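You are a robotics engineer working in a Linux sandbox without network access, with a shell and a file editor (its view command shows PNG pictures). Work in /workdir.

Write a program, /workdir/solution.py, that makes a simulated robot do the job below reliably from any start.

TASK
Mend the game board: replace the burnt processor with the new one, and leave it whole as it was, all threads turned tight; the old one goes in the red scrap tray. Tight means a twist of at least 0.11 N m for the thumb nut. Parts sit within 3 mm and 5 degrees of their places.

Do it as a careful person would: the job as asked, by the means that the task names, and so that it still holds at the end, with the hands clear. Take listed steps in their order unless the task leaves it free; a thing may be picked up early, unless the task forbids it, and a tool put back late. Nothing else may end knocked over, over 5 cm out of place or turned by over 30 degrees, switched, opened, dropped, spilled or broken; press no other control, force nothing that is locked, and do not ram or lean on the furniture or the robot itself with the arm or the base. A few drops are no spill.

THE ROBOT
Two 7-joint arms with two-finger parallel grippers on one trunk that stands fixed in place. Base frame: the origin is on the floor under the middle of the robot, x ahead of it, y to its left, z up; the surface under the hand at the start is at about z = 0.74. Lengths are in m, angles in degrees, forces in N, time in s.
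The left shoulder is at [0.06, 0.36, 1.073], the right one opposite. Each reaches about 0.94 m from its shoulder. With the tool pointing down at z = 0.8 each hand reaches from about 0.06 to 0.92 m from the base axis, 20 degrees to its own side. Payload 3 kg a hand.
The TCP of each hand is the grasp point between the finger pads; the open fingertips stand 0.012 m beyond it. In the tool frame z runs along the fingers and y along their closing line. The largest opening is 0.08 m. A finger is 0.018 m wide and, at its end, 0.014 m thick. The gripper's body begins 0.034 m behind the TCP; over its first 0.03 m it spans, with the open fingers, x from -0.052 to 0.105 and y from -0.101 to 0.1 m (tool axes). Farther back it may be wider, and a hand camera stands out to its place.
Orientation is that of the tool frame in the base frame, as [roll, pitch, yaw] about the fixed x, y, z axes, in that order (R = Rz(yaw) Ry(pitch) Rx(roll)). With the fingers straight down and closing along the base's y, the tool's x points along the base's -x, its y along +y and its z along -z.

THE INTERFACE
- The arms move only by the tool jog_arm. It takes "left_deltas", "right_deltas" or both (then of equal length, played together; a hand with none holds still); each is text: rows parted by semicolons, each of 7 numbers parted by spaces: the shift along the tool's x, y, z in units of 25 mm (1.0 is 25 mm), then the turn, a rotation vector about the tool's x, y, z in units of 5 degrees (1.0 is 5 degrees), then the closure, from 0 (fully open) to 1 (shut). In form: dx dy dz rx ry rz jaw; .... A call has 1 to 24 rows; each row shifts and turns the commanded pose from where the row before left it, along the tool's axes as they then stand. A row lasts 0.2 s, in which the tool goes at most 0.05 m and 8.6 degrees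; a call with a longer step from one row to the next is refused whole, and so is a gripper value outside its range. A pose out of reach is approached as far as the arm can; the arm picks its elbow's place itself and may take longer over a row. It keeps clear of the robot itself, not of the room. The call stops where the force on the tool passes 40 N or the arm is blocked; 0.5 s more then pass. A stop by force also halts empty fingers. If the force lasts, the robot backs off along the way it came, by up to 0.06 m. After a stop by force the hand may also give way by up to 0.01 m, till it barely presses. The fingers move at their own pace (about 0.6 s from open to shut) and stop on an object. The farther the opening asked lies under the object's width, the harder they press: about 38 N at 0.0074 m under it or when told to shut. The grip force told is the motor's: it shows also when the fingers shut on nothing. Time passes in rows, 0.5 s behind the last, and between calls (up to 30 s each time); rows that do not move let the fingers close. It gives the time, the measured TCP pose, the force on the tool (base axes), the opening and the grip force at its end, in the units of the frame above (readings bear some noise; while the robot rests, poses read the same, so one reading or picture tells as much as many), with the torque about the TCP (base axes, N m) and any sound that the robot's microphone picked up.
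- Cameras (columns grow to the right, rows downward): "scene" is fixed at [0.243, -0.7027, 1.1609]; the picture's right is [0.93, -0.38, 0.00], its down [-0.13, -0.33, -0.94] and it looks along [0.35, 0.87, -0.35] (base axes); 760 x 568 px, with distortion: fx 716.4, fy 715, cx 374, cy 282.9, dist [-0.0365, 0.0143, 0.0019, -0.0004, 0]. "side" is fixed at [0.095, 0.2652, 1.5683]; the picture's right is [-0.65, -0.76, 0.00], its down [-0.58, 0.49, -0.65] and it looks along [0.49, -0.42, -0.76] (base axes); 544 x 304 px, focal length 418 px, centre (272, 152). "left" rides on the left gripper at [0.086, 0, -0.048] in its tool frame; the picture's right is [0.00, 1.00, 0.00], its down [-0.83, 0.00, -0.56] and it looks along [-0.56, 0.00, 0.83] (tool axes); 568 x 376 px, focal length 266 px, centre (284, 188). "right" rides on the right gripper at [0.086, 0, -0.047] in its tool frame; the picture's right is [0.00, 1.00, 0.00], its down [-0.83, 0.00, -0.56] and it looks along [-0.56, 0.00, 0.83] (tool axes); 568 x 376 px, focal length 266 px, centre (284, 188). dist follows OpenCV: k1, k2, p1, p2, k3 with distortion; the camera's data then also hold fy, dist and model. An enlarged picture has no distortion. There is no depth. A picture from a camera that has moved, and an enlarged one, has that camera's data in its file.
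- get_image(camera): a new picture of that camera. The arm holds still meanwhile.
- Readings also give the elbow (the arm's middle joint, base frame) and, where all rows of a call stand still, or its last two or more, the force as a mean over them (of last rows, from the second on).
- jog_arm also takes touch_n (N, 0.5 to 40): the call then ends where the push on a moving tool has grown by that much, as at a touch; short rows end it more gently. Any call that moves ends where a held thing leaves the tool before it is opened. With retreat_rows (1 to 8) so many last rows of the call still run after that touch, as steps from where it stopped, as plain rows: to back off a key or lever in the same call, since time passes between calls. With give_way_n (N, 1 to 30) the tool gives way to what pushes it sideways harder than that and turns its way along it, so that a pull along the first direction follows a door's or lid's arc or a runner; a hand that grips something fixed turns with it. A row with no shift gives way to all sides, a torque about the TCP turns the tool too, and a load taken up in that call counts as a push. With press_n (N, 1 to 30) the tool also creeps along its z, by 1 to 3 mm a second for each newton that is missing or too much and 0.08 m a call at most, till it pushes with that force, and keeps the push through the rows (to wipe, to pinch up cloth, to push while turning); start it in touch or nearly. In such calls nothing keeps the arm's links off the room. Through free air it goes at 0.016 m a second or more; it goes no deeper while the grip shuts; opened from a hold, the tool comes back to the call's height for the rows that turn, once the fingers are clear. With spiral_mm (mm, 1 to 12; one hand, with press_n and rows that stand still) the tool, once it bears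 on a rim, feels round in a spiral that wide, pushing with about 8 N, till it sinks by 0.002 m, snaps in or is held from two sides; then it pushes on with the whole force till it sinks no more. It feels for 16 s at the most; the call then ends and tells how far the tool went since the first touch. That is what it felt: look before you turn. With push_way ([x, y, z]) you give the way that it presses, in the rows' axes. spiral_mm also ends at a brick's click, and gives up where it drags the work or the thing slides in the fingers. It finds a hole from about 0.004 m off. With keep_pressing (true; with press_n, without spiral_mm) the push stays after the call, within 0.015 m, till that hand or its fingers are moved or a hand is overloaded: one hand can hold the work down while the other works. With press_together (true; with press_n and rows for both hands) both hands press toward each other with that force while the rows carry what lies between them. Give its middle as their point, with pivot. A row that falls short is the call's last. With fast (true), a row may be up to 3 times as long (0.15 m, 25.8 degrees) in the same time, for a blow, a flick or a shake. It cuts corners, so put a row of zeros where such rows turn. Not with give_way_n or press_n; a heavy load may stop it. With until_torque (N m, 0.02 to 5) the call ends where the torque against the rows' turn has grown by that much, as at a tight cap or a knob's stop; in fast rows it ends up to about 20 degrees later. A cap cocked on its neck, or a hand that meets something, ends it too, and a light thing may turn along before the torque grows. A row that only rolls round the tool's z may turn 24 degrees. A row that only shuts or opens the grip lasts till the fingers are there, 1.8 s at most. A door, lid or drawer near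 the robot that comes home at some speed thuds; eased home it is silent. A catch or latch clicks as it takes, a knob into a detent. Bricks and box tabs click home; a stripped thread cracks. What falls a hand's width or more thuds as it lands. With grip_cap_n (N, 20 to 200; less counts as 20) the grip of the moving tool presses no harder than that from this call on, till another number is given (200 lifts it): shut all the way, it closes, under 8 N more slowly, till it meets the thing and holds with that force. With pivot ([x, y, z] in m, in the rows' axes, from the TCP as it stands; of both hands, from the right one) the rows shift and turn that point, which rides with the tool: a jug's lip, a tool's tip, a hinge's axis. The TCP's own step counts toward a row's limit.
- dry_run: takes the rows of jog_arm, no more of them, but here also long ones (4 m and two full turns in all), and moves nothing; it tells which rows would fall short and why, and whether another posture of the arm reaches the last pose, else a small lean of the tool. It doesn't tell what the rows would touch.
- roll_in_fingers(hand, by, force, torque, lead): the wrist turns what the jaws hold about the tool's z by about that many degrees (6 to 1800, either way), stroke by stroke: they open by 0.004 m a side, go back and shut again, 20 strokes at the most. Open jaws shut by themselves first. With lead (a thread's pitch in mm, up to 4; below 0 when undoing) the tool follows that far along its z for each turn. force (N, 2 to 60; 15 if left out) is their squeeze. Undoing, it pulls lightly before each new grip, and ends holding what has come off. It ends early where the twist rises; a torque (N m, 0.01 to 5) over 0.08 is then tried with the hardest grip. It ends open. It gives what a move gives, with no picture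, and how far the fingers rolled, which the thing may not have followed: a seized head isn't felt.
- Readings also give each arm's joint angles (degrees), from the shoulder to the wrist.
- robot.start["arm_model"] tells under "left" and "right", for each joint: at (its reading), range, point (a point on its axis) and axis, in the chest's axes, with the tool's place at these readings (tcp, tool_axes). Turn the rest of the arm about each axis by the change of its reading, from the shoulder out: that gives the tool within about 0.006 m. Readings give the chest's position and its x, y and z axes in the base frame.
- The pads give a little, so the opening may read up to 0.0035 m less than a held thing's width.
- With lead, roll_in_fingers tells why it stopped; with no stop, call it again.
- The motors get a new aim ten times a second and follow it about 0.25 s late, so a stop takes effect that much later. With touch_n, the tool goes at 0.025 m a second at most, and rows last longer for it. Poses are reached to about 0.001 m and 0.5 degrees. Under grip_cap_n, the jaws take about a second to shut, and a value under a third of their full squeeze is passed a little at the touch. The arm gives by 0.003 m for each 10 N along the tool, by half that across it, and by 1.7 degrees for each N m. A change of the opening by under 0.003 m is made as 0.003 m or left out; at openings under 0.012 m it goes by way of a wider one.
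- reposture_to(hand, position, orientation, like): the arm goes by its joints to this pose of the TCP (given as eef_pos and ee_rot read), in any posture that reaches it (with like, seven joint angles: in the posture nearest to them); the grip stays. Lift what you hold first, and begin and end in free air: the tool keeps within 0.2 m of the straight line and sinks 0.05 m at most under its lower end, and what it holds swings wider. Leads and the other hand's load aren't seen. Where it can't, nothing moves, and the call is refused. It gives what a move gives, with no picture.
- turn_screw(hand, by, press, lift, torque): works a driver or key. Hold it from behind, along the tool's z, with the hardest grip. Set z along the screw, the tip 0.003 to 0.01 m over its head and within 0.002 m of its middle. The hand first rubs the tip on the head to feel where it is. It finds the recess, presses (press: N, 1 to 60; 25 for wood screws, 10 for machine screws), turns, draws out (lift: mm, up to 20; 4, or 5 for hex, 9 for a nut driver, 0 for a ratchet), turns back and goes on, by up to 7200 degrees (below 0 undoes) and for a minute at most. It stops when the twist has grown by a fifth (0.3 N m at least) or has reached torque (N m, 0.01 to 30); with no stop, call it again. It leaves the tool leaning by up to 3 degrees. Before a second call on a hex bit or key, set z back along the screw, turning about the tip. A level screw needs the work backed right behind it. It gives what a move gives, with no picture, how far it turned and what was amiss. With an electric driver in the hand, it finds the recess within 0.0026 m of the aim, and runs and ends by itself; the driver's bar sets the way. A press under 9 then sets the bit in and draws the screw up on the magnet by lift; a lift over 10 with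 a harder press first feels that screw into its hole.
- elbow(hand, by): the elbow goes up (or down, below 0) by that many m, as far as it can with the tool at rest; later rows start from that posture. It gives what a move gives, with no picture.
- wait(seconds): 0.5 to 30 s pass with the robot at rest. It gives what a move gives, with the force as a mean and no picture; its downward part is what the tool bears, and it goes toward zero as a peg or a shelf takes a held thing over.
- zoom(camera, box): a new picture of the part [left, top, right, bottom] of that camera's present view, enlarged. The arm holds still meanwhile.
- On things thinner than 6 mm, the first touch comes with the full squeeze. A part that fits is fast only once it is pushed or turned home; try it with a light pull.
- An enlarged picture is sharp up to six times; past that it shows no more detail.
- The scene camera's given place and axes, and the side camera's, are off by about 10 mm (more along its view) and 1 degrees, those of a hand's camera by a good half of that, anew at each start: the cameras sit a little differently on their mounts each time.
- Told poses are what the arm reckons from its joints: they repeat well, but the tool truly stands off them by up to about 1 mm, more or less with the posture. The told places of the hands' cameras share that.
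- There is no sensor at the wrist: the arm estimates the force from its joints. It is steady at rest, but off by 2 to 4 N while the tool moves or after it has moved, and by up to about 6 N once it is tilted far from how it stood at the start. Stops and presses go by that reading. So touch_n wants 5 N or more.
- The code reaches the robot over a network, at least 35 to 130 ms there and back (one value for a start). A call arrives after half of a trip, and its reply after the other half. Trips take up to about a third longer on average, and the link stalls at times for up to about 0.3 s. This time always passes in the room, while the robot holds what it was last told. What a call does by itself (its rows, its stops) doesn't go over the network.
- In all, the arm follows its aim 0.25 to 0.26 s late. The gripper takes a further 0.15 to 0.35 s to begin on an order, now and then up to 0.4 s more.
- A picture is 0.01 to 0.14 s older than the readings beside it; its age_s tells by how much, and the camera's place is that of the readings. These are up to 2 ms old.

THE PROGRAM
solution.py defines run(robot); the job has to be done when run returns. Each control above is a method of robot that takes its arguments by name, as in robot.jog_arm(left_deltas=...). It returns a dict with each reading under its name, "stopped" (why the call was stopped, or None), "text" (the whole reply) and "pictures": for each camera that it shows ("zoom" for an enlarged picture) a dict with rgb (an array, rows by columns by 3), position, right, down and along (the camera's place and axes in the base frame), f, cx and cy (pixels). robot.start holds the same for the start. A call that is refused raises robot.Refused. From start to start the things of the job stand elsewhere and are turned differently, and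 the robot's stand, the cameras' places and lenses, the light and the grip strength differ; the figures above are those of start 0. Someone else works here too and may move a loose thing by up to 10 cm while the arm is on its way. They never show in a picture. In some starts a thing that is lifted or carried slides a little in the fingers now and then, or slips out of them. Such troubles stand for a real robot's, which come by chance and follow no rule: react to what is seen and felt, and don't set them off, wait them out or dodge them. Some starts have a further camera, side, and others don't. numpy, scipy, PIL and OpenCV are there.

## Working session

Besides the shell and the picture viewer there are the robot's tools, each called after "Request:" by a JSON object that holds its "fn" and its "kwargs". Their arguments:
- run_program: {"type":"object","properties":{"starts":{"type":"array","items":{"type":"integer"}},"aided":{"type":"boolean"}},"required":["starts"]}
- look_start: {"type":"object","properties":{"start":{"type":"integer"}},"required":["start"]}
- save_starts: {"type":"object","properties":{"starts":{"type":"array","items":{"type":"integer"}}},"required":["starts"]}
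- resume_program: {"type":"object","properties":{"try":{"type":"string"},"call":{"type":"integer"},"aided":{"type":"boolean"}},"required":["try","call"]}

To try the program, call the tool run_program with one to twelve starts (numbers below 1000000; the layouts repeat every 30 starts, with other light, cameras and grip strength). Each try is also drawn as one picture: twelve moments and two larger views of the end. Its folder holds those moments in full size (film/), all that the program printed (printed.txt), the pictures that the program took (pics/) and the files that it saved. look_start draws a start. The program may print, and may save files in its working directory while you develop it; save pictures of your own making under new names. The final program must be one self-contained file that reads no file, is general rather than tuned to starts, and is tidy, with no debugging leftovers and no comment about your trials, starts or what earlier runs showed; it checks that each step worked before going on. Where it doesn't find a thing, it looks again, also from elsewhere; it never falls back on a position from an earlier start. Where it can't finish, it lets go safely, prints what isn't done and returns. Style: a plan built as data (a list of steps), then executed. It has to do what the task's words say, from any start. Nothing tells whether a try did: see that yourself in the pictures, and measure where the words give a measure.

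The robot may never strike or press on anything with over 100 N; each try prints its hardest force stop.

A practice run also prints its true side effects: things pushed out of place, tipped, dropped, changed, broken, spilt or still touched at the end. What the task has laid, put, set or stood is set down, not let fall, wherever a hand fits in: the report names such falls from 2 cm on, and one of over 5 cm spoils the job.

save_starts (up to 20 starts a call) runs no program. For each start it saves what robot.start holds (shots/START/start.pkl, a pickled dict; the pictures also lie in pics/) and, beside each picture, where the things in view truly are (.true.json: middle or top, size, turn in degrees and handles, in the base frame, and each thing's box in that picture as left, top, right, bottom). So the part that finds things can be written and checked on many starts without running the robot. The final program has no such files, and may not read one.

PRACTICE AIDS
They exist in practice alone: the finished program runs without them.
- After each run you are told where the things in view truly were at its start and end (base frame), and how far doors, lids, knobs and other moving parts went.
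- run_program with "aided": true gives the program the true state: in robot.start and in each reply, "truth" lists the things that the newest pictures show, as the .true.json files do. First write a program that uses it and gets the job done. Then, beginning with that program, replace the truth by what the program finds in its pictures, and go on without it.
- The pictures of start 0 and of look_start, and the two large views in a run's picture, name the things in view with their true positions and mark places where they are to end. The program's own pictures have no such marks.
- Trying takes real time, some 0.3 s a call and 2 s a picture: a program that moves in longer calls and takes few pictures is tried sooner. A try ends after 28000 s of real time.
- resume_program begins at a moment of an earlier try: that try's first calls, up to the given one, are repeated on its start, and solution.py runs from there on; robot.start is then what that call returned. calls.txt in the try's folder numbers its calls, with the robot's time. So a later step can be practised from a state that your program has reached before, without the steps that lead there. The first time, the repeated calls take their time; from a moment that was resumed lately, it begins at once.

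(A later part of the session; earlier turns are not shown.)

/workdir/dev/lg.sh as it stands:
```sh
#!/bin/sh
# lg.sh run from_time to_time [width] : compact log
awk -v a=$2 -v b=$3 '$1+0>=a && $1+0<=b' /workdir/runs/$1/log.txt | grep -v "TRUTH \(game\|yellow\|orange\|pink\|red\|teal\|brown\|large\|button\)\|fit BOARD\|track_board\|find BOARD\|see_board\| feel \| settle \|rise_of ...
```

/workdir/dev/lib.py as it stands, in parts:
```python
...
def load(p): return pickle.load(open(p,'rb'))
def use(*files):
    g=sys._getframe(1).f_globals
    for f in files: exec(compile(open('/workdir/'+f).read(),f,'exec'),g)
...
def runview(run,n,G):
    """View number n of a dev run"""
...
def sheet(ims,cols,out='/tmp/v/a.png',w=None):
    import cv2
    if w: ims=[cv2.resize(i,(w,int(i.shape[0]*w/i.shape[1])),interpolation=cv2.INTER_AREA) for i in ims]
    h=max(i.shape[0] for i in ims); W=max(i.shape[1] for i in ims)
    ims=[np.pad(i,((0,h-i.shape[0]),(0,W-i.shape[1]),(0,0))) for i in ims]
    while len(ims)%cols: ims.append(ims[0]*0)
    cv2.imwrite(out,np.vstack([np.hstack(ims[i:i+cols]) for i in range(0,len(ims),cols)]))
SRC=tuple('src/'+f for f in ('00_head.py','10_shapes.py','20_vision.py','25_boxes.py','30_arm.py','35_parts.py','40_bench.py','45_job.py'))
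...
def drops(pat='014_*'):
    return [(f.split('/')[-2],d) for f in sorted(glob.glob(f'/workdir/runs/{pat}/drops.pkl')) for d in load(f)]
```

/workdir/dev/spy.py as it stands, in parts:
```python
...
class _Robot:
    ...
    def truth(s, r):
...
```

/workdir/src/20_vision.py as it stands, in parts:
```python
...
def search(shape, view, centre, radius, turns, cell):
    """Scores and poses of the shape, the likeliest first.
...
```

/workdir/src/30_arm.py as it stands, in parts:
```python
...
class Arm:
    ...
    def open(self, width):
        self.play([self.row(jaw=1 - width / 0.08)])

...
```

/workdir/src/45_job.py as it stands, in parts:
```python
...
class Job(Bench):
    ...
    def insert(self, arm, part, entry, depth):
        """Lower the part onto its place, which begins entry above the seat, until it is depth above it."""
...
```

Request:
{"fn": "run_program", "kwargs": {"starts": [8,11,12,13,14,16,17,20,21,23], "aided": true}}

```text
start 8: the program ran to its end; ended at 1527 s after 927 calls; force stops 1, the hardest at 40 N; side effects: none; picture: runs/020_start8/film.png
truly, at the start (base frame, m): game board middle [0.641, -0.084, 0.776], turned -102.0 degrees; heat sink middle [0.645, -0.065, 0.775], turned -102.0 degrees; cooling fan middle [0.645, -0.065, 0.792], turned -102.0 degrees; fan guard middle [0.645, -0.064, 0.803], turned -102.0 degrees; new processor middle [0.711, -0.371, 0.756], turned -78.0 degrees; thumb nut middle [0.63, -0.041, 0.811], turned -102.0 degrees; thumb nut middle [0.66, -0.088, 0.811], turned -102.0 degrees; burnt processor middle [0.645, -0.065, 0.761], turned -102.0 degrees; game scrap top [0.697, 0.169, 0.744], turned -110.0 degrees; red scrap tray middle [0.697, 0.169, 0.755], turned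 -110.0 degrees; pink spares tray middle [0.711, -0.371, 0.755], turned -78.0 degrees
truly, at the end (base frame, m): game board middle [0.64, -0.084, 0.776], turned -102.0 degrees; heat sink middle [0.554, 0.145, 0.75], turned 49.0 degrees; cooling fan middle [0.463, -0.184, 0.747], turned -102.0 degrees; fan guard middle [0.513, 0.056, 0.743], turned -102.0 degrees; new processor middle [0.711, -0.371, 0.756], turned -78.0 degrees; thumb nut middle [0.476, -0.022, 0.745], turned 101.0 degrees; thumb nut middle [0.474, -0.106, 0.745], turned 84.0 degrees; burnt processor middle [0.698, 0.168, 0.748], turned -25.0 degrees; game scrap top [0.697, 0.169, 0.744], turned -110.0 degrees; red scrap tray middle [0.697, 0.169, 0.755], turned -110.0 degrees; yellow cloth middle [0.739, 0.437, 0.756], its own corners [[0.715, 0.505, 0.741], [0.664, 0.422, 0.741], [0.794, 0.317, 0.741], [0.834, 0.495, 0.741]], 34% lying open; orange t-shirt middle [0.749, -0.58, 0.77], its own corners (two of the hem, then the upper outer ends) [[0.671, -0.559, 0.742], [0.738, -0.609, 0.745], [0.736, -0.665, 0.741], [0.693, -0.491, 0.741]], the middle of its top edge [0.846, -0.605, 0.749], 18% lying open; pink spares tray middle [0.711, -0.371, 0.755], turned -78.0 degrees; game board leaflet middle [0.977, -0.034, 0.873], turned -105.0 degrees
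truly, parts that move: brown mailer right inner wall turns from 90 (shut) to 0 (open) degrees: 0 at the start, 0 to 0 on the way, 0 at the end; brown mailer right outer wall turns from 90 (shut) to 0 (open) degrees: -0 at the start, -0 to -0 on the way, -0 at the end; brown mailer right back ear turns from 90 (shut) to 0 (open) degrees: 0 at the start, 0 to 0 on the way, 0 at the end; brown mailer right lid wing turns from 90 (shut) to 0 (open) degrees: 0 at the start, 0 to 0 on the way, 0 at the end; brown mailer right front ear turns from 90 (shut) to 0 (open) degrees: -0 at the start, -0 to -0 on the way, -0 at the end
  968 the grip missed the burnt processor
  1020 the grip missed the burnt processor
  1065 the grip missed the burnt processor
  1116 the grip missed the burnt processor
  1229 the hand can't get down to the burnt processor
  1277 the hand can't get down to the burnt processor
  1317 the hand can't get down to the burnt processor
The board is mended.
sim time 1527, calls 927

start 11: the program ran to its end; ended at 1241 s after 758 calls; force stops 0; side effects: none; picture: runs/020_start11/film.png
truly, at the start (base frame, m): game board middle [0.52, -0.096, 0.776], turned -105.0 degrees; heat sink middle [0.526, -0.077, 0.775], turned -105.0 degrees; cooling fan middle [0.526, -0.077, 0.792], turned -105.0 degrees; fan guard middle [0.526, -0.076, 0.803], turned -105.0 degrees; new processor middle [0.608, -0.37, 0.756], turned -97.0 degrees; thumb nut middle [0.512, -0.052, 0.811], turned -105.0 degrees; thumb nut middle [0.54, -0.101, 0.811], turned -105.0 degrees; game scrap top [0.593, 0.203, 0.744], turned -82.0 degrees; red scrap tray middle [0.593, 0.203, 0.755], turned -82.0 degrees; pink spares tray middle [0.608, -0.37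, 0.755], turned -97.0 degrees; yellow cloth middle [0.639, 0.387, 0.756], its own corners [[0.615, 0.455, 0.741], [0.564, 0.372, 0.741], [0.694, 0.267, 0.741], [0.734, 0.445, 0.741]], 34% lying open; game board leaflet middle [0.832, -0.185, 0.873], turned -75.0 degrees; orange t-shirt middle [0.649, -0.63, 0.77], its own corners (two of the hem, then the upper outer ends) [[0.571, -0.609, 0.742], [0.638, -0.659, 0.745], [0.636, -0.715, 0.741], [0.593, -0.541, 0.741]], the middle of its top edge [0.746, -0.655, 0.749], 18% lying open
truly, at the end (base frame, m): game board middle [0.519, -0.096, 0.776], turned -105.0 degrees; heat sink middle [0.514, 0.094, 0.75], turned -105.0 degrees; cooling fan middle [0.357, -0.146, 0.747], turned -105.0 degrees; fan guard middle [0.415, 0.084, 0.743], turned -105.0 degrees; new processor middle [0.608, -0.37, 0.756], turned -97.0 degrees; thumb nut middle [0.384, 0.004, 0.745], turned 90.0 degrees; thumb nut middle [0.354, -0.076, 0.745], turned 8.0 degrees; burnt processor middle [0.595, 0.204, 0.748], turned -84.0 degrees; game scrap top [0.593, 0.203, 0.744], turned -82.0 degrees; red scrap tray middle [0.593, 0.203, 0.755], turned -82.0 degrees; yellow cloth middle [0.639, 0.387, 0.756], its own corners [[0.615, 0.455, 0.741], [0.564, 0.372, 0.741], [0.694, 0.267, 0.741], [0.734, 0.445, 0.741]], 34% lying open; orange t-shirt middle [0.649, -0.63, 0.77], its own corners (two of the hem, then the upper outer ends) [[0.571, -0.609, 0.742], [0.638, -0.659, 0.745], [0.636, -0.715, 0.741], [0.593, -0.541, 0.741]], the middle of its top edge [0.746, -0.655, 0.749], 18% lying open; pink spares tray middle [0.608, -0.37, 0.755], turned -97.0 degrees; teal handheld middle [0.57, 0.56, 0.749], turned 0.0 degrees; game board leaflet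 middle [0.832, -0.185, 0.873], turned -75.0 degrees
truly, parts that move: brown mailer right inner wall turns from 90 (shut) to 0 (open) degrees: 0 at the start, 0 to 0 on the way, 0 at the end; brown mailer right lid wing turns from 90 (shut) to 0 (open) degrees: 0 at the start, 0 to 0 on the way, 0 at the end; brown mailer right back ear turns from 90 (shut) to 0 (open) degrees: 0 at the start, 0 to 0 on the way, 0 at the end; brown mailer right outer wall turns from 90 (shut) to 0 (open) degrees: -0 at the start, -0 to -0 on the way, -0 at the end; brown mailer lid turns from 90 (shut) to 0 (open) degrees: -0 at the start, -0 to -0 on the way, -0 at the end; brown mailer right front ear turns from 90 (shut) to 0 (open) degrees: -0 at the start, -0 to -0 on the way, -0 at the end
  1130 the hand can't get down to the burnt processor
The board is mended.
sim time 1241, calls 758

start 12: the program ran to its end; ended at 1377 s after 801 calls; force stops 0; side effects: none; picture: runs/020_start12/film.png
truly, at the start (base frame, m): game board middle [0.646, -0.013, 0.776], turned -86.0 degrees; heat sink middle [0.644, 0.007, 0.775], turned -86.0 degrees; cooling fan middle [0.644, 0.007, 0.792], turned -86.0 degrees; fan guard middle [0.644, 0.007, 0.803], turned -86.0 degrees; new processor middle [0.746, -0.23, 0.756], turned -108.0 degrees; thumb nut middle [0.623, 0.025, 0.811], turned -86.0 degrees; thumb nut middle [0.666, -0.012, 0.811], turned -86.0 degrees; burnt processor middle [0.644, 0.007, 0.761], turned -86.0 degrees; game scrap top [0.752, 0.33, 0.744], turned -98.0 degrees; pink spares tray middle [0.746, -0.23, 0.755], turned -108.0 degrees; orange t-shirt middle [0.799, -0.48, 0.77], its own corners (two of the hem, then the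 upper outer ends) [[0.721, -0.459, 0.742], [0.788, -0.509, 0.745], [0.786, -0.565, 0.741], [0.743, -0.391, 0.741]], the middle of its top edge [0.896, -0.505, 0.749], 18% lying open; red scrap tray middle [0.752, 0.33, 0.755], turned -98.0 degrees
truly, at the end (base frame, m): game board middle [0.645, -0.013, 0.776], turned -86.0 degrees; heat sink middle [0.484, -0.002, 0.75], turned -85.0 degrees; cooling fan middle [0.516, -0.174, 0.747], turned -85.0 degrees; fan guard middle [0.493, 0.087, 0.743], turned -86.0 degrees; new processor middle [0.746, -0.23, 0.756], turned -108.0 degrees; thumb nut middle [0.506, -0.093, 0.745], turned -64.0 degrees; thumb nut middle [0.532, 0.167, 0.745], turned -162.0 degrees; burnt processor middle [0.752, 0.33, 0.748], turned -97.0 degrees; game scrap top [0.752, 0.33, 0.744], turned -98.0 degrees; red scrap tray middle [0.752, 0.33, 0.755], turned -98.0 degrees; yellow cloth middle [0.789, 0.537, 0.756], its own corners [[0.765, 0.605, 0.741], [0.714, 0.522, 0.741], [0.844, 0.417, 0.741], [0.884, 0.595, 0.741]], 34% lying open; orange t-shirt middle [0.799, -0.48, 0.77], its own corners (two of the hem, then the upper outer ends) [[0.721, -0.459, 0.742], [0.788, -0.509, 0.745], [0.786, -0.565, 0.741], [0.743, -0.391, 0.741]], the middle of its top edge [0.896, -0.505, 0.749], 18% lying open; teal handheld middle [0.72, 0.71, 0.749], turned 0.0 degrees; game board leaflet middle [0.976, -0.001, 0.873], turned -103.0 degrees; pink spares tray middle [0.746, -0.23, 0.755], turned -108.0 degrees
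truly, parts that move: brown mailer right inner wall turns from 90 (shut) to 0 (open) degrees: 0 at the start, 0 to 0 on the way, 0 at the end; brown mailer right wall top turns from 90 (shut) to 0 (open) degrees: 0 at the start, 0 to 0 on the way, 0 at the end; brown mailer right outer wall turns from 90 (shut) to 0 (open) degrees: -0 at the start, -0 to -0 on the way, -0 at the end; brown mailer right back ear turns from 90 (shut) to 0 (open) degrees: 0 at the start, 0 to 0 on the way, 0 at the end
  753 the grip missed the fan guard
The board is mended.
sim time 1377, calls 801

start 13: the program ran to its end; ended at 1409 s after 833 calls; force stops 1, the hardest at 40 N; side effects: none; picture: runs/020_start13/film.png
truly, at the start (base frame, m): game board middle [0.562, -0.007, 0.776], turned -111.0 degrees; heat sink middle [0.57, 0.012, 0.775], turned -111.0 degrees; cooling fan middle [0.569, 0.012, 0.792], turned -111.0 degrees; fan guard middle [0.57, 0.012, 0.803], turned -111.0 degrees; new processor middle [0.592, -0.278, 0.756], turned -117.0 degrees; thumb nut middle [0.558, 0.038, 0.811], turned -111.0 degrees; thumb nut middle [0.581, -0.014, 0.811], turned -111.0 degrees; burnt processor middle [0.57, 0.012, 0.761], turned -111.0 degrees; game scrap top [0.611, 0.218, 0.744], turned -92.0 degrees; red scrap tray middle [0.611, 0.218, 0.755], turned -92.0 degrees; game board leaflet middle [0.811, -0.094, 0.873], turned -87.0 degrees; pink spares tray middle [0.592, -0.278, 0.755], turned -117.0 degrees; yellow cloth middle [0.64, 0.436, 0.756], its own corners [[0.615, 0.505, 0.741], [0.564, 0.422, 0.741], [0.694, 0.317, 0.741], [0.734, 0.495, 0.741]], 34% lying open; large green button middle [0.898, -0.294, 1.309], turned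 -90.0 degrees; large orange button middle [0.898, -0.35, 1.309], turned -90.0 degrees; button tray middle [0.93, -0.35, 1.305], turned -90.0 degrees
truly, at the end (base frame, m): game board middle [0.562, -0.007, 0.776], turned -111.0 degrees; heat sink middle [0.569, 0.012, 0.775], turned -111.0 degrees; cooling fan middle [0.57, 0.012, 0.792], turned -111.0 degrees; fan guard middle [0.526, -0.007, 0.779], turned -103.0 degrees; new processor middle [0.592, -0.278, 0.756], turned -117.0 degrees; thumb nut middle [0.429, 0.09, 0.745], turned 120.0 degrees; thumb nut middle [0.399, 0.012, 0.745], turned -60.0 degrees; burnt processor middle [0.569, 0.012, 0.761], turned -111.0 degrees; game scrap top [0.611, 0.218, 0.744], turned -92.0 degrees; game board leaflet middle [0.873, -0.078, 0.873], turned -91.0 degrees; yellow cloth middle [0.64, 0.436, 0.756], its own corners [[0.615, 0.505, 0.741], [0.564, 0.422, 0.741], [0.694, 0.317, 0.741], [0.734, 0.495, 0.741]], 34% lying open; teal handheld middle [0.57, 0.61, 0.749], turned 0.0 degrees; pink spares tray middle [0.592, -0.278, 0.755], turned -117.0 degrees; red scrap tray middle [0.611, 0.218, 0.755], turned -92.0 degrees; brown mailer right inner wall middle [0.426, 0.669, 0.741], turned to 0.0 degrees (shut 90.0, open 0.0); brown mailer right back ear middle [0.511, 0.743, 0.741], turned to 0.0 degrees (shut 90.0, open 0.0)
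truly, parts that move: brown mailer right inner wall turns from 90 (shut) to 0 (open) degrees: 0 at the start, 0 to 0 on the way, 0 at the end; brown mailer right back ear turns from 90 (shut) to 0 (open) degrees: 0 at the start, 0 to 0 on the way, 0 at the end; brown mailer right lid wing turns from 90 (shut) to 0 (open) degrees: 0 at the start, 0 to 0 on the way, 0 at the end; brown mailer right wall top turns from 90 (shut) to 0 (open) degrees: 0 at the start, 0 to 0 on the way, 0 at the end; brown mailer right outer wall turns from 90 (shut) to 0 (open) degrees: -0 at the start, -0 to -0 on the way, -0 at the end
  458 the grip missed the second nut
  1084 the right arm was stopped on its way
ape, pose, views, *a, **k)
  File "solution.py", line 396, in fit
    matches = [view.match(shape, pose, span * MM) for view in views]
               ~~~~~~~~~~^^^^^^^^^^^^^^^^^^^^^^^^
  File "solution.py", line 354, in match
    stride = 0.5 if reach.max() < 8 else 1.0
                    ~~~~~~~~~^^
    return umr_maximum(a, axis, None, out, keepdims, initial, where)
ValueError: zero-size array to reduction operation maximum which has no identity

start 14: the program ran to its end; ended at 1933 s after 1090 calls; force stops 1, the hardest at 40 N; side effects: none; picture: runs/020_start14/film.png
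truly, at the start (base frame, m): game board middle [0.544, 0.017, 0.776], turned -121.0 degrees; heat sink middle [0.554, 0.034, 0.775], turned -121.0 degrees; cooling fan middle [0.554, 0.035, 0.792], turned -121.0 degrees; fan guard middle [0.554, 0.035, 0.803], turned -121.0 degrees; new processor middle [0.604, -0.256, 0.756], turned -98.0 degrees; thumb nut middle [0.547, 0.062, 0.811], turned -121.0 degrees; thumb nut middle [0.561, 0.007, 0.811], turned -121.0 degrees; burnt processor middle [0.554, 0.034, 0.761], turned -121.0 degrees; game scrap top [0.586, 0.294, 0.744], turned -84.0 degrees; pink spares tray middle [0.604, -0.256, 0.755], turned -98.0 degrees; red scrap tray middle [0.586, 0.294, 0.755], turned -84.0 degrees; game board leaflet middle [0.809, -0.111, 0.873], turned -96.0 degrees; orange t-shirt middle [0.648, -0.48, 0.77], its own corners (two of the hem, then the upper outer ends) [[0.571, -0.46, 0.742], [0.638, -0.509, 0.745], [0.636, -0.566, 0.741], [0.593, -0.391, 0.741]], the middle of its top edge [0.746, -0.505, 0.749], 18% lying open; yellow cloth middle [0.64, 0.536, 0.756], its own corners [[0.615, 0.605, 0.741], [0.564, 0.522, 0.741], [0.694, 0.417, 0.741], [0.734, 0.595, 0.741]], 34% lying open
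truly, at the end (base frame, m): game board middle [0.544, 0.017, 0.776], turned -121.0 degrees; heat sink middle [0.516, 0.03, 0.779], turned -85.0 degrees; cooling fan middle [0.373, 0.045, 0.747], turned -121.0 degrees; fan guard middle [0.403, -0.173, 0.743], turned -121.0 degrees; new processor middle [0.604, -0.256, 0.756], turned -98.0 degrees; thumb nut middle [0.413, 0.115, 0.745], turned 31.0 degrees; thumb nut middle [0.462, 0.184, 0.745], turned 170.0 degrees; burnt processor middle [0.554, 0.034, 0.761], turned -121.0 degrees; game scrap top [0.586, 0.294, 0.744], turned -84.0 degrees; orange t-shirt middle [0.648, -0.48, 0.77], its own corners (two of the hem, then the upper outer ends) [[0.571, -0.46, 0.742], [0.638, -0.509, 0.745], [0.636, -0.566, 0.741], [0.593, -0.391, 0.741]], the middle of its top edge [0.746, -0.505, 0.749], 18% lying open; game board leaflet middle [0.809, -0.111, 0.873], turned -96.0 degrees; red scrap tray middle [0.586, 0.294, 0.755], turned -84.0 degrees; pink spares tray middle [0.604, -0.256, 0.755], turned -98.0 degrees
truly, parts that move: brown mailer right inner wall turns from 90 (shut) to 0 (open) degrees: 0 at the start, 0 to 0 on the way, 0 at the end; brown mailer right wall top turns from 90 (shut) to 0 (open) degrees: 0 at the start, 0 to 0 on the way, 0 at the end; brown mailer right back ear turns from 90 (shut) to 0 (open) degrees: 0 at the start, 0 to 0 on the way, 0 at the end; brown mailer right lid wing turns from 90 (shut) to 0 (open) degrees: 0 at the start, 0 to 0 on the way, 0 at the end
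  1338 the heat sink is nowhere to be seen
  1735 the heat sink is nowhere to be seen
tion.py", line 1144, in locate
    self.trace(arm, part)
    ~~~~~~~~~~^^^^^^^^^^^
  File "solution.py", line 1719, in g
    r = f(*a, **k)
  File "solution.py", line 1205, in trace
    pose = self.inspect(arm, part, lead)
  File "solution.py", line 1719, in g
    r = f(*a, **k)
  File "solution.py", line 1244, in inspect
    views.append(arm.zoom(arm.look(), cube(middle, shape.radius + 0.012)))
                          ~~~~~~~~^^
  File "solution.py", line 1787, in _watch
    if _S["t"] > 1900: raise _Stop("watchdog")
                       ^^^^^^^^^^^^^^^^^^^^^^^
<run_path>._Stop: watchdog

start 16: the program ran to its end; ended at 1656 s after 1040 calls; force stops 0; side effects: none; picture: runs/020_start16/film.png
truly, at the start (base frame, m): game board middle [0.557, 0.12, 0.776], turned -54.0 degrees; heat sink middle [0.545, 0.136, 0.775], turned -54.0 degrees; cooling fan middle [0.545, 0.136, 0.792], turned -53.0 degrees; fan guard middle [0.544, 0.136, 0.803], turned -53.0 degrees; new processor middle [0.613, -0.145, 0.756], turned -111.0 degrees; thumb nut middle [0.517, 0.14, 0.811], turned -54.0 degrees; thumb nut middle [0.573, 0.132, 0.811], turned -54.0 degrees; burnt processor middle [0.545, 0.136, 0.761], turned -54.0 degrees; game scrap top [0.603, 0.357, 0.744], turned -99.0 degrees; pink spares tray middle [0.613, -0.145, 0.755], turned -111.0 degrees; red scrap tray middle [0.603, 0.357, 0.755], turned -99.0 degrees; orange t-shirt middle [0.649, -0.43, 0.77], its own corners (two of the hem, then the upper outer ends) [[0.571, -0.409, 0.742], [0.638, -0.459, 0.745], [0.636, -0.515, 0.741], [0.593, -0.341, 0.741]], the middle of its top edge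 [0.746, -0.455, 0.749], 18% lying open; game board leaflet middle [0.857, 0.171, 0.873], turned -80.0 degrees
truly, at the end (base frame, m): game board middle [0.555, 0.121, 0.776], turned -53.0 degrees; heat sink middle [0.505, -0.064, 0.75], turned -54.0 degrees; cooling fan middle [0.355, 0.146, 0.747], turned -54.0 degrees; fan guard middle [0.401, 0.284, 0.743], turned -53.0 degrees; new processor middle [0.613, -0.145, 0.756], turned -111.0 degrees; thumb nut middle [0.406, 0.055, 0.745], turned -77.0 degrees; thumb nut middle [0.455, -0.005, 0.745], turned -102.0 degrees; burnt processor middle [0.484, 0.12, 0.758], turned 3.0 degrees; game scrap top [0.603, 0.357, 0.744], turned -99.0 degrees; orange t-shirt middle [0.649, -0.43, 0.77], its own corners (two of the hem, then the upper outer ends) [[0.571, -0.409, 0.742], [0.638, -0.459, 0.745], [0.636, -0.515, 0.741], [0.593, -0.341, 0.741]], the middle of its top edge [0.746, -0.455, 0.749], 18% lying open; yellow cloth middle [0.639, 0.587, 0.756], its own corners [[0.615, 0.655, 0.741], [0.564, 0.572, 0.741], [0.694, 0.467, 0.741], [0.734, 0.645, 0.741]], 34% lying open; red scrap tray middle [0.603, 0.357, 0.755], turned -99.0 degrees; teal handheld middle [0.57, 0.76, 0.749], turned 0.0 degrees; brown mailer right inner wall middle [0.426, 0.82, 0.741], turned to 0.0 degrees (shut 90.0, open 0.0); brown mailer right wall top middle [0.426, 0.852, 0.741], turned to 0.0 degrees (shut 90.0, open 0.0)
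truly, parts that move: brown mailer right inner wall turns from 90 (shut) to 0 (open) degrees: 0 at the start, 0 to 0 on the way, 0 at the end; brown mailer right wall top turns from 90 (shut) to 0 (open) degrees: 0 at the start, 0 to 0 on the way, 0 at the end
  1122 the grip missed the burnt processor
  1168 the grip missed the burnt processor
  1215 the grip missed the burnt processor
  1267 the grip missed the burnt processor
  1321 the grip missed the burnt processor
  1428 the grip missed the burnt processor
  1504 the grip missed the burnt processor
  1601 the grip missed the burnt processor
  1645 the grip missed the burnt processor
Not done: put the burnt processor in the scrap tray
sim time 1656, calls 1040

start 17: the program ran to its end; ended at 1382 s after 821 calls; force stops 2, the hardest at 40 N; side effects: none; picture: runs/020_start17/film.png
truly, at the start (base frame, m): game board middle [0.596, -0.047, 0.776], turned -136.0 degrees; heat sink middle [0.61, -0.033, 0.775], turned -136.0 degrees; cooling fan middle [0.61, -0.033, 0.792], turned -136.0 degrees; fan guard middle [0.611, -0.033, 0.803], turned -136.0 degrees; new processor middle [0.604, -0.249, 0.756], turned -92.0 degrees; thumb nut middle [0.611, -0.005, 0.811], turned -136.0 degrees; thumb nut middle [0.61, -0.062, 0.811], turned -136.0 degrees; game scrap top [0.61, 0.274, 0.744], turned -74.0 degrees; pink spares tray middle [0.604, -0.249, 0.755], turned -92.0 degrees; red scrap tray middle [0.61, 0.274, 0.755], turned -74.0 degrees; orange t-shirt middle [0.649, -0.53, 0.77], its own corners (two of the hem, then the upper outer ends) [[0.571, -0.509, 0.742], [0.638, -0.559, 0.745], [0.636, -0.615, 0.741], [0.593, -0.441, 0.741]], the middle of its top edge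 [0.746, -0.555, 0.749], 18% lying open
truly, at the end (base frame, m): game board middle [0.595, -0.048, 0.776], turned -136.0 degrees; heat sink middle [0.451, 0.125, 0.75], turned -136.0 degrees; cooling fan middle [0.451, -0.182, 0.747], turned 44.0 degrees; fan guard middle [0.41, -0.003, 0.743], turned 44.0 degrees; new processor middle [0.604, -0.249, 0.756], turned -92.0 degrees; thumb nut middle [0.471, 0.045, 0.745], turned -88.0 degrees; thumb nut middle [0.53, 0.108, 0.745], turned -73.0 degrees; burnt processor middle [0.622, 0.28, 0.748], turned -138.0 degrees; game scrap top [0.61, 0.274, 0.744], turned -74.0 degrees; red scrap tray middle [0.61, 0.274, 0.755], turned -74.0 degrees; yellow cloth middle [0.639, 0.487, 0.756], its own corners [[0.615, 0.555, 0.741], [0.564, 0.472, 0.741], [0.694, 0.367, 0.741], [0.734, 0.545, 0.741]], 34% lying open; orange t-shirt middle [0.649, -0.53, 0.77], its own corners (two of the hem, then the upper outer ends) [[0.571, -0.509, 0.742], [0.638, -0.559, 0.745], [0.636, -0.615, 0.741], [0.593, -0.441, 0.741]], the middle of its top edge [0.746, -0.555, 0.749], 18% lying open; pink spares tray middle [0.604, -0.249, 0.755], turned -92.0 degrees; game board leaflet middle [0.885, 0.001, 0.873], turned -79.0 degrees; teal handheld middle [0.57, 0.66, 0.749], turned 0.0 degrees
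truly, parts that move: brown mailer right inner wall turns from 90 (shut) to 0 (open) degrees: 0 at the start, 0 to 0 on the way, 0 at the end; brown mailer right wall top turns from 90 (shut) to 0 (open) degrees: 0 at the start, 0 to 0 on the way, 0 at the end; brown mailer right back ear turns from 90 (shut) to 0 (open) degrees: 0 at the start, 0 to 0 on the way, 0 at the end; brown mailer right lid wing turns from 90 (shut) to 0 (open) degrees: 0 at the start, 0 to 0 on the way, 0 at the end; brown mailer right outer wall turns from 90 (shut) to 0 (open) degrees: -0 at the start, -0 to -0 on the way, -0 at the end
  696 the hand can't get down to the fan guard
  738 the hand can't get down to the fan guard
The board is mended.
sim time 1382, calls 821

start 20: the program ran to its end; ended at 1408 s after 897 calls; force stops 0; side effects: none; picture: runs/020_start20/film.png
truly, at the start (base frame, m): game board middle [0.685, -0.094, 0.776], turned -132.0 degrees; heat sink middle [0.698, -0.079, 0.775], turned -132.0 degrees; cooling fan middle [0.698, -0.079, 0.792], turned -132.0 degrees; fan guard middle [0.699, -0.079, 0.803], turned -132.0 degrees; new processor middle [0.695, -0.378, 0.756], turned -105.0 degrees; thumb nut middle [0.697, -0.051, 0.811], turned -132.0 degrees; thumb nut middle [0.7, -0.107, 0.811], turned -132.0 degrees; burnt processor middle [0.698, -0.079, 0.761], turned -132.0 degrees; game scrap top [0.688, 0.163, 0.744], turned -75.0 degrees; red scrap tray middle [0.688, 0.163, 0.755], turned -75.0 degrees; yellow cloth middle [0.74, 0.436, 0.756], its own corners [[0.715, 0.505, 0.741], [0.664, 0.422, 0.741], [0.794, 0.317, 0.741], [0.834, 0.495, 0.741]], 34% lying open; pink spares tray middle [0.695, -0.378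, 0.755], turned -105.0 degrees
truly, at the end (base frame, m): game board middle [0.685, -0.094, 0.776], turned -132.0 degrees; heat sink middle [0.519, 0.104, 0.75], turned 48.0 degrees; cooling fan middle [0.484, -0.215, 0.747], turned -133.0 degrees; fan guard middle [0.487, -0.062, 0.743], turned -132.0 degrees; new processor middle [0.695, -0.378, 0.756], turned -105.0 degrees; thumb nut middle [0.559, 0.001, 0.745], turned -43.0 degrees; thumb nut middle [0.6, 0.06, 0.745], turned -139.0 degrees; burnt processor middle [0.689, 0.161, 0.748], turned -78.0 degrees; game scrap top [0.688, 0.163, 0.744], turned -75.0 degrees; red scrap tray middle [0.688, 0.163, 0.755], turned -75.0 degrees; orange t-shirt middle [0.748, -0.58, 0.77], its own corners (two of the hem, then the upper outer ends) [[0.671, -0.56, 0.742], [0.738, -0.609, 0.745], [0.736, -0.666, 0.741], [0.693, -0.491, 0.741]], the middle of its top edge [0.846, -0.605, 0.749], 18% lying open; yellow cloth middle [0.74, 0.436, 0.756], its own corners [[0.715, 0.505, 0.741], [0.664, 0.422, 0.741], [0.794, 0.317, 0.741], [0.834, 0.495, 0.741]], 34% lying open; pink spares tray middle [0.695, -0.378, 0.755], turned -105.0 degrees; game board leaflet middle [0.979, -0.153, 0.873], turned -78.0 degrees
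truly, parts that move: brown mailer right lid wing turns from 90 (shut) to 0 (open) degrees: 0 at the start, 0 to 0 on the way, 0 at the end; brown mailer lid turns from 90 (shut) to 0 (open) degrees: -0 at the start, -0 to -0 on the way, -0 at the end
The board is mended.
sim time 1408, calls 897

start 21: the program ran to its end; ended at 1157 s after 675 calls; force stops 0; side effects: none; picture: runs/020_start21/film.png
truly, at the start (base frame, m): game board middle [0.457, -0.155, 0.776], turned -93.0 degrees; heat sink middle [0.458, -0.135, 0.775], turned -93.0 degrees; cooling fan middle [0.458, -0.135, 0.792], turned -93.0 degrees; fan guard middle [0.458, -0.135, 0.803], turned -93.0 degrees; new processor middle [0.545, -0.406, 0.756], turned -58.0 degrees; thumb nut middle [0.44, -0.114, 0.811], turned -93.0 degrees; thumb nut middle [0.477, -0.157, 0.811], turned -93.0 degrees; game scrap top [0.553, 0.116, 0.744], turned -78.0 degrees; pink spares tray middle [0.545, -0.406, 0.755], turned -58.0 degrees; orange t-shirt middle [0.599, -0.63, 0.77], its own corners (two of the hem, then the upper outer ends) [[0.521, -0.609, 0.742], [0.588, -0.659, 0.745], [0.586, -0.715, 0.741], [0.543, -0.541, 0.741]], the middle of its top edge [0.696, -0.655, 0.749], 18% lying open; red scrap tray middle [0.553, 0.116, 0.755], turned -78.0 degrees; game board leaflet middle [0.739, -0.238, 0.873], turned -88.0 degrees
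truly, at the end (base frame, m): game board middle [0.455, -0.156, 0.776], turned -92.0 degrees; heat sink middle [0.317, -0.294, 0.75], turned -92.0 degrees; cooling fan middle [0.349, 0.043, 0.747], turned -92.0 degrees; fan guard middle [0.309, -0.207, 0.743], turned -62.0 degrees; new processor middle [0.545, -0.406, 0.756], turned -58.0 degrees; thumb nut middle [0.427, 0.045, 0.745], turned 19.0 degrees; thumb nut middle [0.315, -0.036, 0.745], turned 21.0 degrees; burnt processor middle [0.565, 0.119, 0.748], turned -77.0 degrees; game scrap top [0.553, 0.116, 0.744], turned -78.0 degrees; red scrap tray middle [0.553, 0.116, 0.755], turned -78.0 degrees; orange t-shirt middle [0.599, -0.63, 0.77], its own corners (two of the hem, then the upper outer ends) [[0.521, -0.609, 0.742], [0.588, -0.659, 0.745], [0.586, -0.715, 0.741], [0.543, -0.541, 0.741]], the middle of its top edge [0.696, -0.655, 0.749], 18% lying open; pink spares tray middle [0.545, -0.406, 0.755], turned -58.0 degrees; yellow cloth middle [0.589, 0.387, 0.756], its own corners [[0.565, 0.455, 0.741], [0.514, 0.372, 0.741], [0.644, 0.267, 0.741], [0.684, 0.445, 0.741]], 34% lying open; game board leaflet middle [0.739, -0.238, 0.873], turned -88.0 degrees
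truly, parts that move: brown mailer right lid wing turns from 90 (shut) to 0 (open) degrees: 0 at the start, 0 to 0 on the way, 0 at the end; brown mailer right back ear turns from 90 (shut) to 0 (open) degrees: 0 at the start, 0 to 0 on the way, 0 at the end; brown mailer right inner wall turns from 90 (shut) to 0 (open) degrees: 0 at the start, 0 to 0 on the way, 0 at the end; brown mailer right wall top turns from 90 (shut) to 0 (open) degrees: 0 at the start, 0 to 0 on the way, 0 at the end; brown mailer right outer wall turns from 90 (shut) to 0 (open) degrees: -0 at the start, -0 to -0 on the way, -0 at the end; brown mailer lid turns from 90 (shut) to 0 (open) degrees: -0 at the start, -0 to -0 on the way, -0 at the end
The board is mended.
sim time 1157, calls 675

start 23: the program ran to its end; ended at 1144 s after 689 calls; force stops 0; side effects: none; picture: runs/020_start23/film.png
truly, at the start (base frame, m): game board middle [0.662, 0.104, 0.776], turned -93.0 degrees; heat sink middle [0.663, 0.124, 0.775], turned -93.0 degrees; cooling fan middle [0.663, 0.124, 0.792], turned -93.0 degrees; fan guard middle [0.663, 0.124, 0.803], turned -93.0 degrees; new processor middle [0.614, -0.184, 0.756], turned -68.0 degrees; thumb nut middle [0.644, 0.145, 0.811], turned -93.0 degrees; thumb nut middle [0.682, 0.103, 0.811], turned -93.0 degrees; game scrap top [0.593, 0.312, 0.744], turned -104.0 degrees; pink spares tray middle [0.614, -0.184, 0.755], turned -68.0 degrees; red scrap tray middle [0.593, 0.312, 0.755], turned -104.0 degrees; orange t-shirt middle [0.649, -0.43, 0.77], its own corners (two of the hem, then the upper outer ends) [[0.571, -0.409, 0.742], [0.638, -0.459, 0.745], [0.636, -0.515, 0.741], [0.593, -0.341, 0.741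]], the middle of its top edge [0.746, -0.455, 0.749], 18% lying open; game board leaflet middle [0.888, 0.167, 0.873], turned -88.0 degrees
truly, at the end (base frame, m): game board middle [0.662, 0.104, 0.776], turned -93.0 degrees; heat sink middle [0.442, 0.204, 0.75], turned -93.0 degrees; cooling fan middle [0.504, -0.046, 0.747], turned -93.0 degrees; fan guard middle [0.535, 0.192, 0.743], turned -93.0 degrees; new processor middle [0.614, -0.184, 0.756], turned -68.0 degrees; thumb nut middle [0.459, 0.124, 0.745], turned -27.0 degrees; thumb nut middle [0.501, 0.037, 0.745], turned -32.0 degrees; burnt processor middle [0.603, 0.314, 0.748], turned -163.0 degrees; game scrap top [0.593, 0.312, 0.744], turned -104.0 degrees; red scrap tray middle [0.593, 0.312, 0.755], turned -104.0 degrees; orange t-shirt middle [0.649, -0.43, 0.77], its own corners (two of the hem, then the upper outer ends) [[0.571, -0.409, 0.742], [0.638, -0.459, 0.745], [0.636, -0.515, 0.741], [0.593, -0.341, 0.741]], the middle of its top edge [0.746, -0.455, 0.749], 18% lying open; yellow cloth middle [0.639, 0.587, 0.756], its own corners [[0.615, 0.655, 0.741], [0.564, 0.572, 0.741], [0.694, 0.467, 0.741], [0.734, 0.645, 0.741]], 34% lying open; game board leaflet middle [0.888, 0.167, 0.873], turned -88.0 degrees; pink spares tray middle [0.614, -0.184, 0.755], turned -68.0 degrees
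truly, parts that move: brown mailer right inner wall turns from 90 (shut) to 0 (open) degrees: 0 at the start, 0 to 0 on the way, 0 at the end
  1020 the grip missed the burnt processor
  1069 the grip missed the burnt processor
The board is mended.
sim time 1144, calls 689
```

```bash
cd /workdir; cat > dev/eps.py <<'E'
import re,sys,glob
for r in sorted(glob.glob('/workdir/runs/%s*'%sys.argv[1]),key=lambda s:int(s.split('start')[-1])):
    out=[]
    for l in open(r+'/log.txt'):
        t=l.split()[0] if l.split() else ''
        if 'INJECT' in l: out.append('\n  %s DROP %s:'%(t.split('.')[0],re.search(r'of (.*?) \(',l)[1].split()[-1]))
        elif 'bring Trouble' in l and 'slipped' in l and not out[-1:]==[] and 'DROP' not in out[-1]: out.append(' SLIP')
        elif 'bring Trouble' in l and 'slipped' not in l: out.append(' !'+('miss' if 'missed' in l else 'down' if 'get down' in l else 'lost' if 'nowhere' in l else l.split('Trouble')[1].strip()[:30]))
        elif (m:=re.search(r'located <.* loose> \(\S+ \S+ (\S+) \S+ t(\S+)\)',l)): out.append(' [z%.0f t%.0f]'%(float(m[1])-740,float(m[2])))
        elif (m:=re.search(r'plan_grasp => .* t(\S+)\)',l)) and float(m[1])>3: out.append(' lean%.0f'%float(m[1]))
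        elif (m:=re.search(r' set_down .* mat (\S+)',l)) and abs(float(m[1]))>3: out.append(' put%.0f'%float(m[1]))
        elif re.search(r' turn_over (left|right)',l): out.append(' TURN')
        elif 'passed its limit' in l: out.append(' FORCE@'+t)
    txt=''.join(out).split('\n')
    print(r.split('/')[-1],*[x for x in txt if len(x)>int(sys.argv[2])],sep='\n')
E
python3 dev/eps.py 020 34
```

```text
020_start8
  145 DROP nut: [z14 t1] lean13 put-12
  295 DROP nut: [z29 t180] lean30 put48 [z8 t90] lean48 put-26 [z0 t0]
  624 DROP fan: [z36 t171] lean9 TURN
  921 DROP processor: [z37 t171] lean8 !miss [z40 t170] !miss [z36 t178] !miss [z36 t179] !miss [z9 t170] lean4 FORCE@1228.6 !down [z14 t171] !down [z13 t171] !down [z8 t179] [z12 t180]
020_start11
  190 DROP nut: [z14 t0] lean6 put-6
  376 DROP nut: [z14 t0] lean6 put-6
  530 DROP fan: [z43 t123] lean9 put-26 [z26 t90] lean48 put-26 [z0 t0] SLIP [z0 t0]
  886 DROP sink: [z20 t15] lean9 put6
  1084 DROP processor: [z17 t179] !down [z22 t180] lean6 [z12 t180]
020_start12
  180 DROP nut: [z27 t156] lean19 put-26 [z11 t180] lean24 put48 [z8 t90] lean48 put-26 [z0 t1]
  566 DROP nut: [z14 t0] lean6 put-6
  653 DROP guard: [z15 t160] lean20 !miss [z7 t180] TURN
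  1054 DROP sink: [z36 t175] put6 [z20 t180] TURN SLIP [z0 t0]
020_start13
  128 DROP nut: [z14 t0] lean6 put-6
  304 DROP nut: [z25 t180] lean24 put48 [z8 t89] lean47 put-26 [z0 t0] !miss [z0 t1]
  503 DROP nut: [z25 t179] lean24 put48 [z8 t90] lean48 put-26 [z0 t0]
  692 DROP guard: FORCE@1083.5 !the right arm was stopped on i
020_start14
  168 DROP nut: [z25 t179] lean31 put48 [z8 t90] lean24 put48 [z1 t0]
  479 DROP nut: [z14 t0] lean6 put-6
  555 DROP guard: [z16 t5] lean7 put-12 FORCE@622.6
020_start16
  123 DROP nut: [z14 t0] lean6 put-6
  280 DROP nut: [z11 t180] lean24 put48 [z8 t90] lean24 put48 [z1 t1]
  464 DROP nut: [z14 t1] lean6 put-6
  541 DROP guard: [z14 t167] lean5 put-12 SLIP [z7 t180] TURN SLIP [z1 t0] SLIP [z0 t0]
  915 DROP sink: [z39 t171] lean9 TURN
  1070 DROP processor: [z40 t176] lean4 !miss [z42 t178] !miss [z41 t176] lean4 !miss [z46 t158] lean26 !miss [z42 t176] lean4 !miss [z39 t178] lean11 !miss [z31 t166] lean9 !miss [z40 t178] !miss [z40 t178] !miss
020_start17
  154 DROP nut: [z25 t179] lean24 put48 [z8 t95] lean47 put-26 FORCE@304.5 [z0 t0]
  350 DROP nut: [z14 t1] lean7 put-6
  514 DROP nut: [z14 t2] lean4 put-6
  589 DROP guard: [z18 t159] lean6 !down [z18 t160] lean9 !down [z18 t159] lean20 put6 [z6 t180] TURN FORCE@913.9
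  938 DROP fan: [z36 t172] lean8 TURN SLIP [z-0 t0]
  1253 DROP processor: [z14 t0] lean6 SLIP [z4 t1]
020_start20
  149 DROP nut: [z22 t90] lean6 put-26 [z8 t89] lean47 put-26 [z0 t1]
  559 DROP nut: [z77 t179] lean24 put48 [z8 t90] lean48 put-26 [z0 t1]
  732 DROP nut: [z25 t179] lean30 put48 [z8 t90] lean24 put48 [z0 t0]
  1109 DROP sink: [z40 t90] lean36 put48
  1294 DROP processor: [z18 t15] lean9 put6
020_start21
  137 DROP nut: [z14 t1] lean5 put-6
  339 DROP nut: [z13 t0] lean6 put-6
  417 DROP guard: [z23 t173] lean5 put-12 [z6 t180] TURN SLIP [z20 t180] TURN
  711 DROP fan: [z22 t160] lean20 TURN
  1077 DROP processor: [z18 t14] lean8
020_start23
  141 DROP nut: [z68 t38] lean20 put-18
  310 DROP nut: [z14 t1] lean7 put-6
  462 DROP fan: [z36 t171] lean4 put6 [z15 t180] TURN SLIP [z0 t0] SLIP [z0 t0]
  807 DROP sink: [z14 t0] SLIP [z45 t172] !miss [z36 t174] lean6 !miss [z14 t0]
```

```bash
cd /workdir; for s in 8 16 23; do echo == $s; t=$(grep "INJECT drop of burnt" runs/020_start$s/log.txt | awk '{print int($1)}'); [ -z "$t" ] && t=950; dev/lg.sh 020_start$s $t 2000 200 | grep "TRUTH burnt\|agreed\|inspect left\|inspect right\|!! pick" | sed 's/agreed PROCESSOR.*=>/agreed/' | cut -c1-110 | head -24; done; grep -m1 "   board (" runs/020_start8/log.txt
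```

```text
== 8
 928.5  594  TRUTH burnt processor1 [565, -39, 751] yaw 7 tilt 149
 932.4  599  inspect left <burnt processor loose> (624.0 -60.7 791.1 y135.5 t179.4)
 953.3  611  agreed [0.3410 (632.2 -68.7 777.2 y114.8 t170.6)] cpu1.8
 968.3  620  !! pick Trouble the grip missed the burnt processor
 980.8  632  inspect left <burnt processor loose> (625.2 -63.0 790.4 y-96.2 t179.4)
1001.9  644  agreed [0.3562 (628.3 -68.4 780.3 y166.7 t169.5)] cpu2.7
1019.8  654  !! pick Trouble the grip missed the burnt processor
1030.3  665  inspect left <burnt processor loose> (638.9 -66.6 764.2 y-162.8 t160.7)
1052.7  677  agreed [0.4016 (633.6 -69.4 776.1 y-130.1 t178.5)] cpu1.8
1065.4  683  !! pick Trouble the grip missed the burnt processor
1077.5  694  inspect left <burnt processor loose> (640.0 -66.9 762.4 y-41.6 t151.4)
1098.0  706  agreed [0.3587 (633.9 -69.0 776.0 y-114.3 t178.8)] cpu1.8
1116.5  719  !! pick Trouble the grip missed the burnt processor
1124.2  725  TRUTH burnt processor1 [471, -68, 744] yaw 17 tilt 180
1127.8  730  inspect left <burnt processor loose> (625.7 -63.0 790.2 y167.4 t179.2)
1150.0  742  agreed [0.2642 (625.9 -64.8 792.3 y-136.2 t173.5)] cpu1.0
1156.5  749  inspect left <burnt processor loose> (631.9 -112.2 800.3 y169.8 t178.8)
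1197.9  761  agreed [0.2285 (638.0 -123.6 794.0 y61.0 t172.2)] cpu0.9
1197.9  761  inspect left <burnt processor loose> (584.7 -30.0 733.0 y171.3 t48.5)
1214.1  773  agreed [0.4148 (590.6 -29.1 748.8 y-9.6 t169.5)] cpu4.1
1228.6  776  !! pick Trouble the hand can't get down to the burnt processor
1240.9  788  inspect left <burnt processor loose> (588.2 -50.9 760.1 y-109.9 t168.7)
1265.2  800  agreed [0.3161 (591.6 -52.2 753.6 y-105.4 t170.8)] cpu1.9
1277.4  803  !! pick Trouble the hand can't get down to the burnt processor
== 16
1078.8  695  TRUTH burnt processor1 [485, 119, 758] yaw 92 tilt 180
1083.6  700  inspect left <burnt processor loose> (539.7 132.4 767.1 y135.9 t157.8)
1105.9  712  agreed [0.2895 (542.6 149.1 780.1 y103.5 t176.3)] cpu1.3
1121.9  721  !! pick Trouble the grip missed the burnt processor
1133.5  732  inspect left <burnt processor loose> (530.8 137.5 780.4 y57.0 t164.6)
1155.6  744  agreed [0.3771 (531.7 129.1 781.5 y-19.0 t178.4)] cpu1.3
1168.0  749  !! pick Trouble the grip missed the burnt processor
1180.5  760  inspect left <burnt processor loose> (537.7 132.3 771.3 y139.1 t159.0)
1202.3  772  agreed [0.3056 (542.2 149.3 780.9 y-72.6 t176.4)] cpu1.3
1215.4  777  !! pick Trouble the grip missed the burnt processor
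1228.7  788  inspect left <burnt processor loose> (528.1 136.0 787.2 y-51.1 t177.2)
1250.5  800  agreed [0.2806 (526.0 132.1 785.9 y-15.8 t157.9)] cpu1.9
1267.4  809  !! pick Trouble the grip missed the burnt processor
1276.7  816  TRUTH burnt processor1 [484, 120, 758] yaw 93 tilt 180
1281.7  821  inspect left <burnt processor loose> (535.6 133.0 772.4 y141.8 t159.8)
1303.7  833  agreed [0.3268 (540.4 150.4 781.6 y-127.4 t175.8)] cpu1.2
1321.2  845  !! pick Trouble the grip missed the burnt processor
1333.4  856  inspect left <burnt processor loose> (526.6 136.5 787.5 y-53.7 t177.3)
1355.2  868  agreed [0.2692 (522.8 133.6 791.9 y-16.2 t163.7)] cpu1.4
1362.3  875  inspect left <burnt processor loose> (503.0 142.0 797.0 y-117.3 t165.5)
1396.8  887  agreed [0.2148 (506.3 154.8 801.7 y-87.7 t150.8)] cpu1.0
1396.8  887  inspect left <burnt processor loose> (549.6 155.3 790.2 y172.4 t177.6)
1412.1  899  agreed [0.2839 (542.5 150.3 779.0 y-21.3 t178.1)] cpu0.9
1427.6  908  !! pick Trouble the grip missed the burnt processor
== 23
 952.7  571  inspect left <burnt processor loose> (598.7 120.6 795.5 y-46.2 t15.7)
 975.0  583  agreed [0.1256 (608.7 119.3 789.2 y-49.0 t33.3)] cpu1.4
 982.3  588  inspect left <burnt processor loose> (668.0 141.6 798.5 y125.7 t170.4)
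1005.7  600  agreed [0.2973 (659.6 140.7 784.8 y116.6 t171.6)] cpu2.1
1020.5  607  !! pick Trouble the grip missed the burnt processor
1031.1  618  inspect left <burnt processor loose> (642.8 121.9 792.5 y-111.4 t179.5)
1053.5  630  agreed [0.3058 (652.2 116.6 776.4 y-114.0 t174.1)] cpu1.3
1068.7  639  !! pick Trouble the grip missed the burnt processor
1081.5  651  inspect left <burnt processor loose> (617.4 130.7 757.5 y-47.0 t1.2)
1103.1  663  agreed [0.8950 (618.7 131.4 754.3 y-46.8 t0.0)] cpu1.2
1129.3  676  TRUTH burnt processor1 [584, 311, 836] yaw 90 tilt 0
1141.7  685  TRUTH burnt processor1 [603, 314, 748] yaw -73 tilt 0
  16.4    8       board (639.0 -64.4 740.0 y-12.1 t0.0)
```

```bash
cd /workdir; cat > dev/insp.py <<'E'
"""index of all inspections in dev runs -> /tmp/insp.pkl: run, shape, time, view numbers, lead, support, found pose numbers, truth"""
import sys; sys.path.insert(0,'/workdir/dev')
from lib import *
NAME={'NUT':'thumb nut','GUARD':'fan guard','FAN':'cooling fan','SINK':'heat sink'}
out=[]
for r in sorted(glob.glob('/workdir/runs/0[12]*_start*')):
    run=r.split('/')[-1]
    if run[:3]<'018': continue
    V={v['n']:v for v in load(r+'/views.pkl')}; cur=None; truth={}; board=None
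    for l in open(r+'/log.txt'):
        m=re.search(r'TRUTH (.*?)(\d) \[(.*?)\] yaw (\S+) tilt (\S+)',l)
        if m: truth[m[1]+m[2]]=(np.array(eval(m[3]))/1e3,float(m[5]) if m[5]!='None' else 0,float(m[4]))
        m=re.search(r'   board \((\S+) (\S+) (\S+) y(\S+)',l)
        if m: board=[float(x) for x in m.groups()]
        m=re.search(r' inspect (left|right) <(.*) loose> \((.*?)\)',l)
        if m: cur=dict(run=run,part=m[2],t=float(l.split()[0]),lead=[float(x.lstrip('yt')) for x in m[3].split()],views=[],board=board)
        m=re.search(r'guesses (\w+) view(\d+) \[\[(.*?)\]\]',l)
        if m and cur is not None: cur['views'].append(int(m[2])); cur['shape']=m[1]; cur['middle']=np.array([float(x) for x in m[3].split()])
        m=re.search(r'agreed .*=> \[(\S+) \((.*?)\)',l)
        if m and cur:
            cur['support']=float(m[1]); cur['found']=[float(x.lstrip('yt')) for x in m[2].split()]
            name=NAME.get(cur['shape'],cur['part'])
            c=[v for k,v in truth.items() if k[:-1]==name]
            cur['truth']=min(c,key=lambda v:np.linalg.norm(v[0]-cur['middle'])) if c else None
            cur['all']=dict(truth)
            out.append(cur); cur=None
pickle.dump(out,open('/workdir/dev/insp.pkl','wb')); print(len(out))
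E
python3 dev/insp.py; cat > dev/t44.py <<'E'
import sys; sys.path.insert(0,'/workdir/dev')
from lib import *
use(*SRC)
I=load('dev/insp.pkl'); ims=[]
for d in I:
    if d['shape']=='PROCESSOR' and d['truth'] and d['truth'][1]>60 and np.linalg.norm(d['truth'][0]-d['middle'])<.03:
        print(d['run'],d['t'],d['part'],d['support'],d['found'],d['truth'])
        if len(ims)<12 and d['t'] not in (1240.9,1288): ims+=[runview(d['run'],n,globals()).rgb[:,:,::-1].astype(np.uint8) for n in d['views']]
for r,d in drops():
    if 'processor' in d['name'] and d['t']['tilt']>60:
        print(r,d['name'],d['t']['tilt']); ims+=[runview(r,d['views'][0][1],globals()).rgb[:,:,::-1].astype(np.uint8)]
sheet(ims[:18],6,w=280)
E
python3 dev/t44.py
```

```text
Traceback (most recent call last):
  File "/workdir/dev/insp.py", line 18, in <module>
    if m and cur is not None: cur['views'].append(int(m[2])); cur['shape']=m[1]; cur['middle']=np.array([float(x) for x in m[3].split()])
                                                                                                         ~~~~~^^^
ValueError: could not convert string to float: ']'
Traceback (most recent call last):
  File "/workdir/dev/t44.py", line 4, in <module>
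    I=load('dev/insp.pkl'); ims=[]
  File "/workdir/dev/lib.py", line 2, in load
    def load(p): return pickle.load(open(p,'rb'))
                                    ~~~~^^^^^^^^
FileNotFoundError: [Errno 2] No such file or directory: 'dev/insp.pkl'
```

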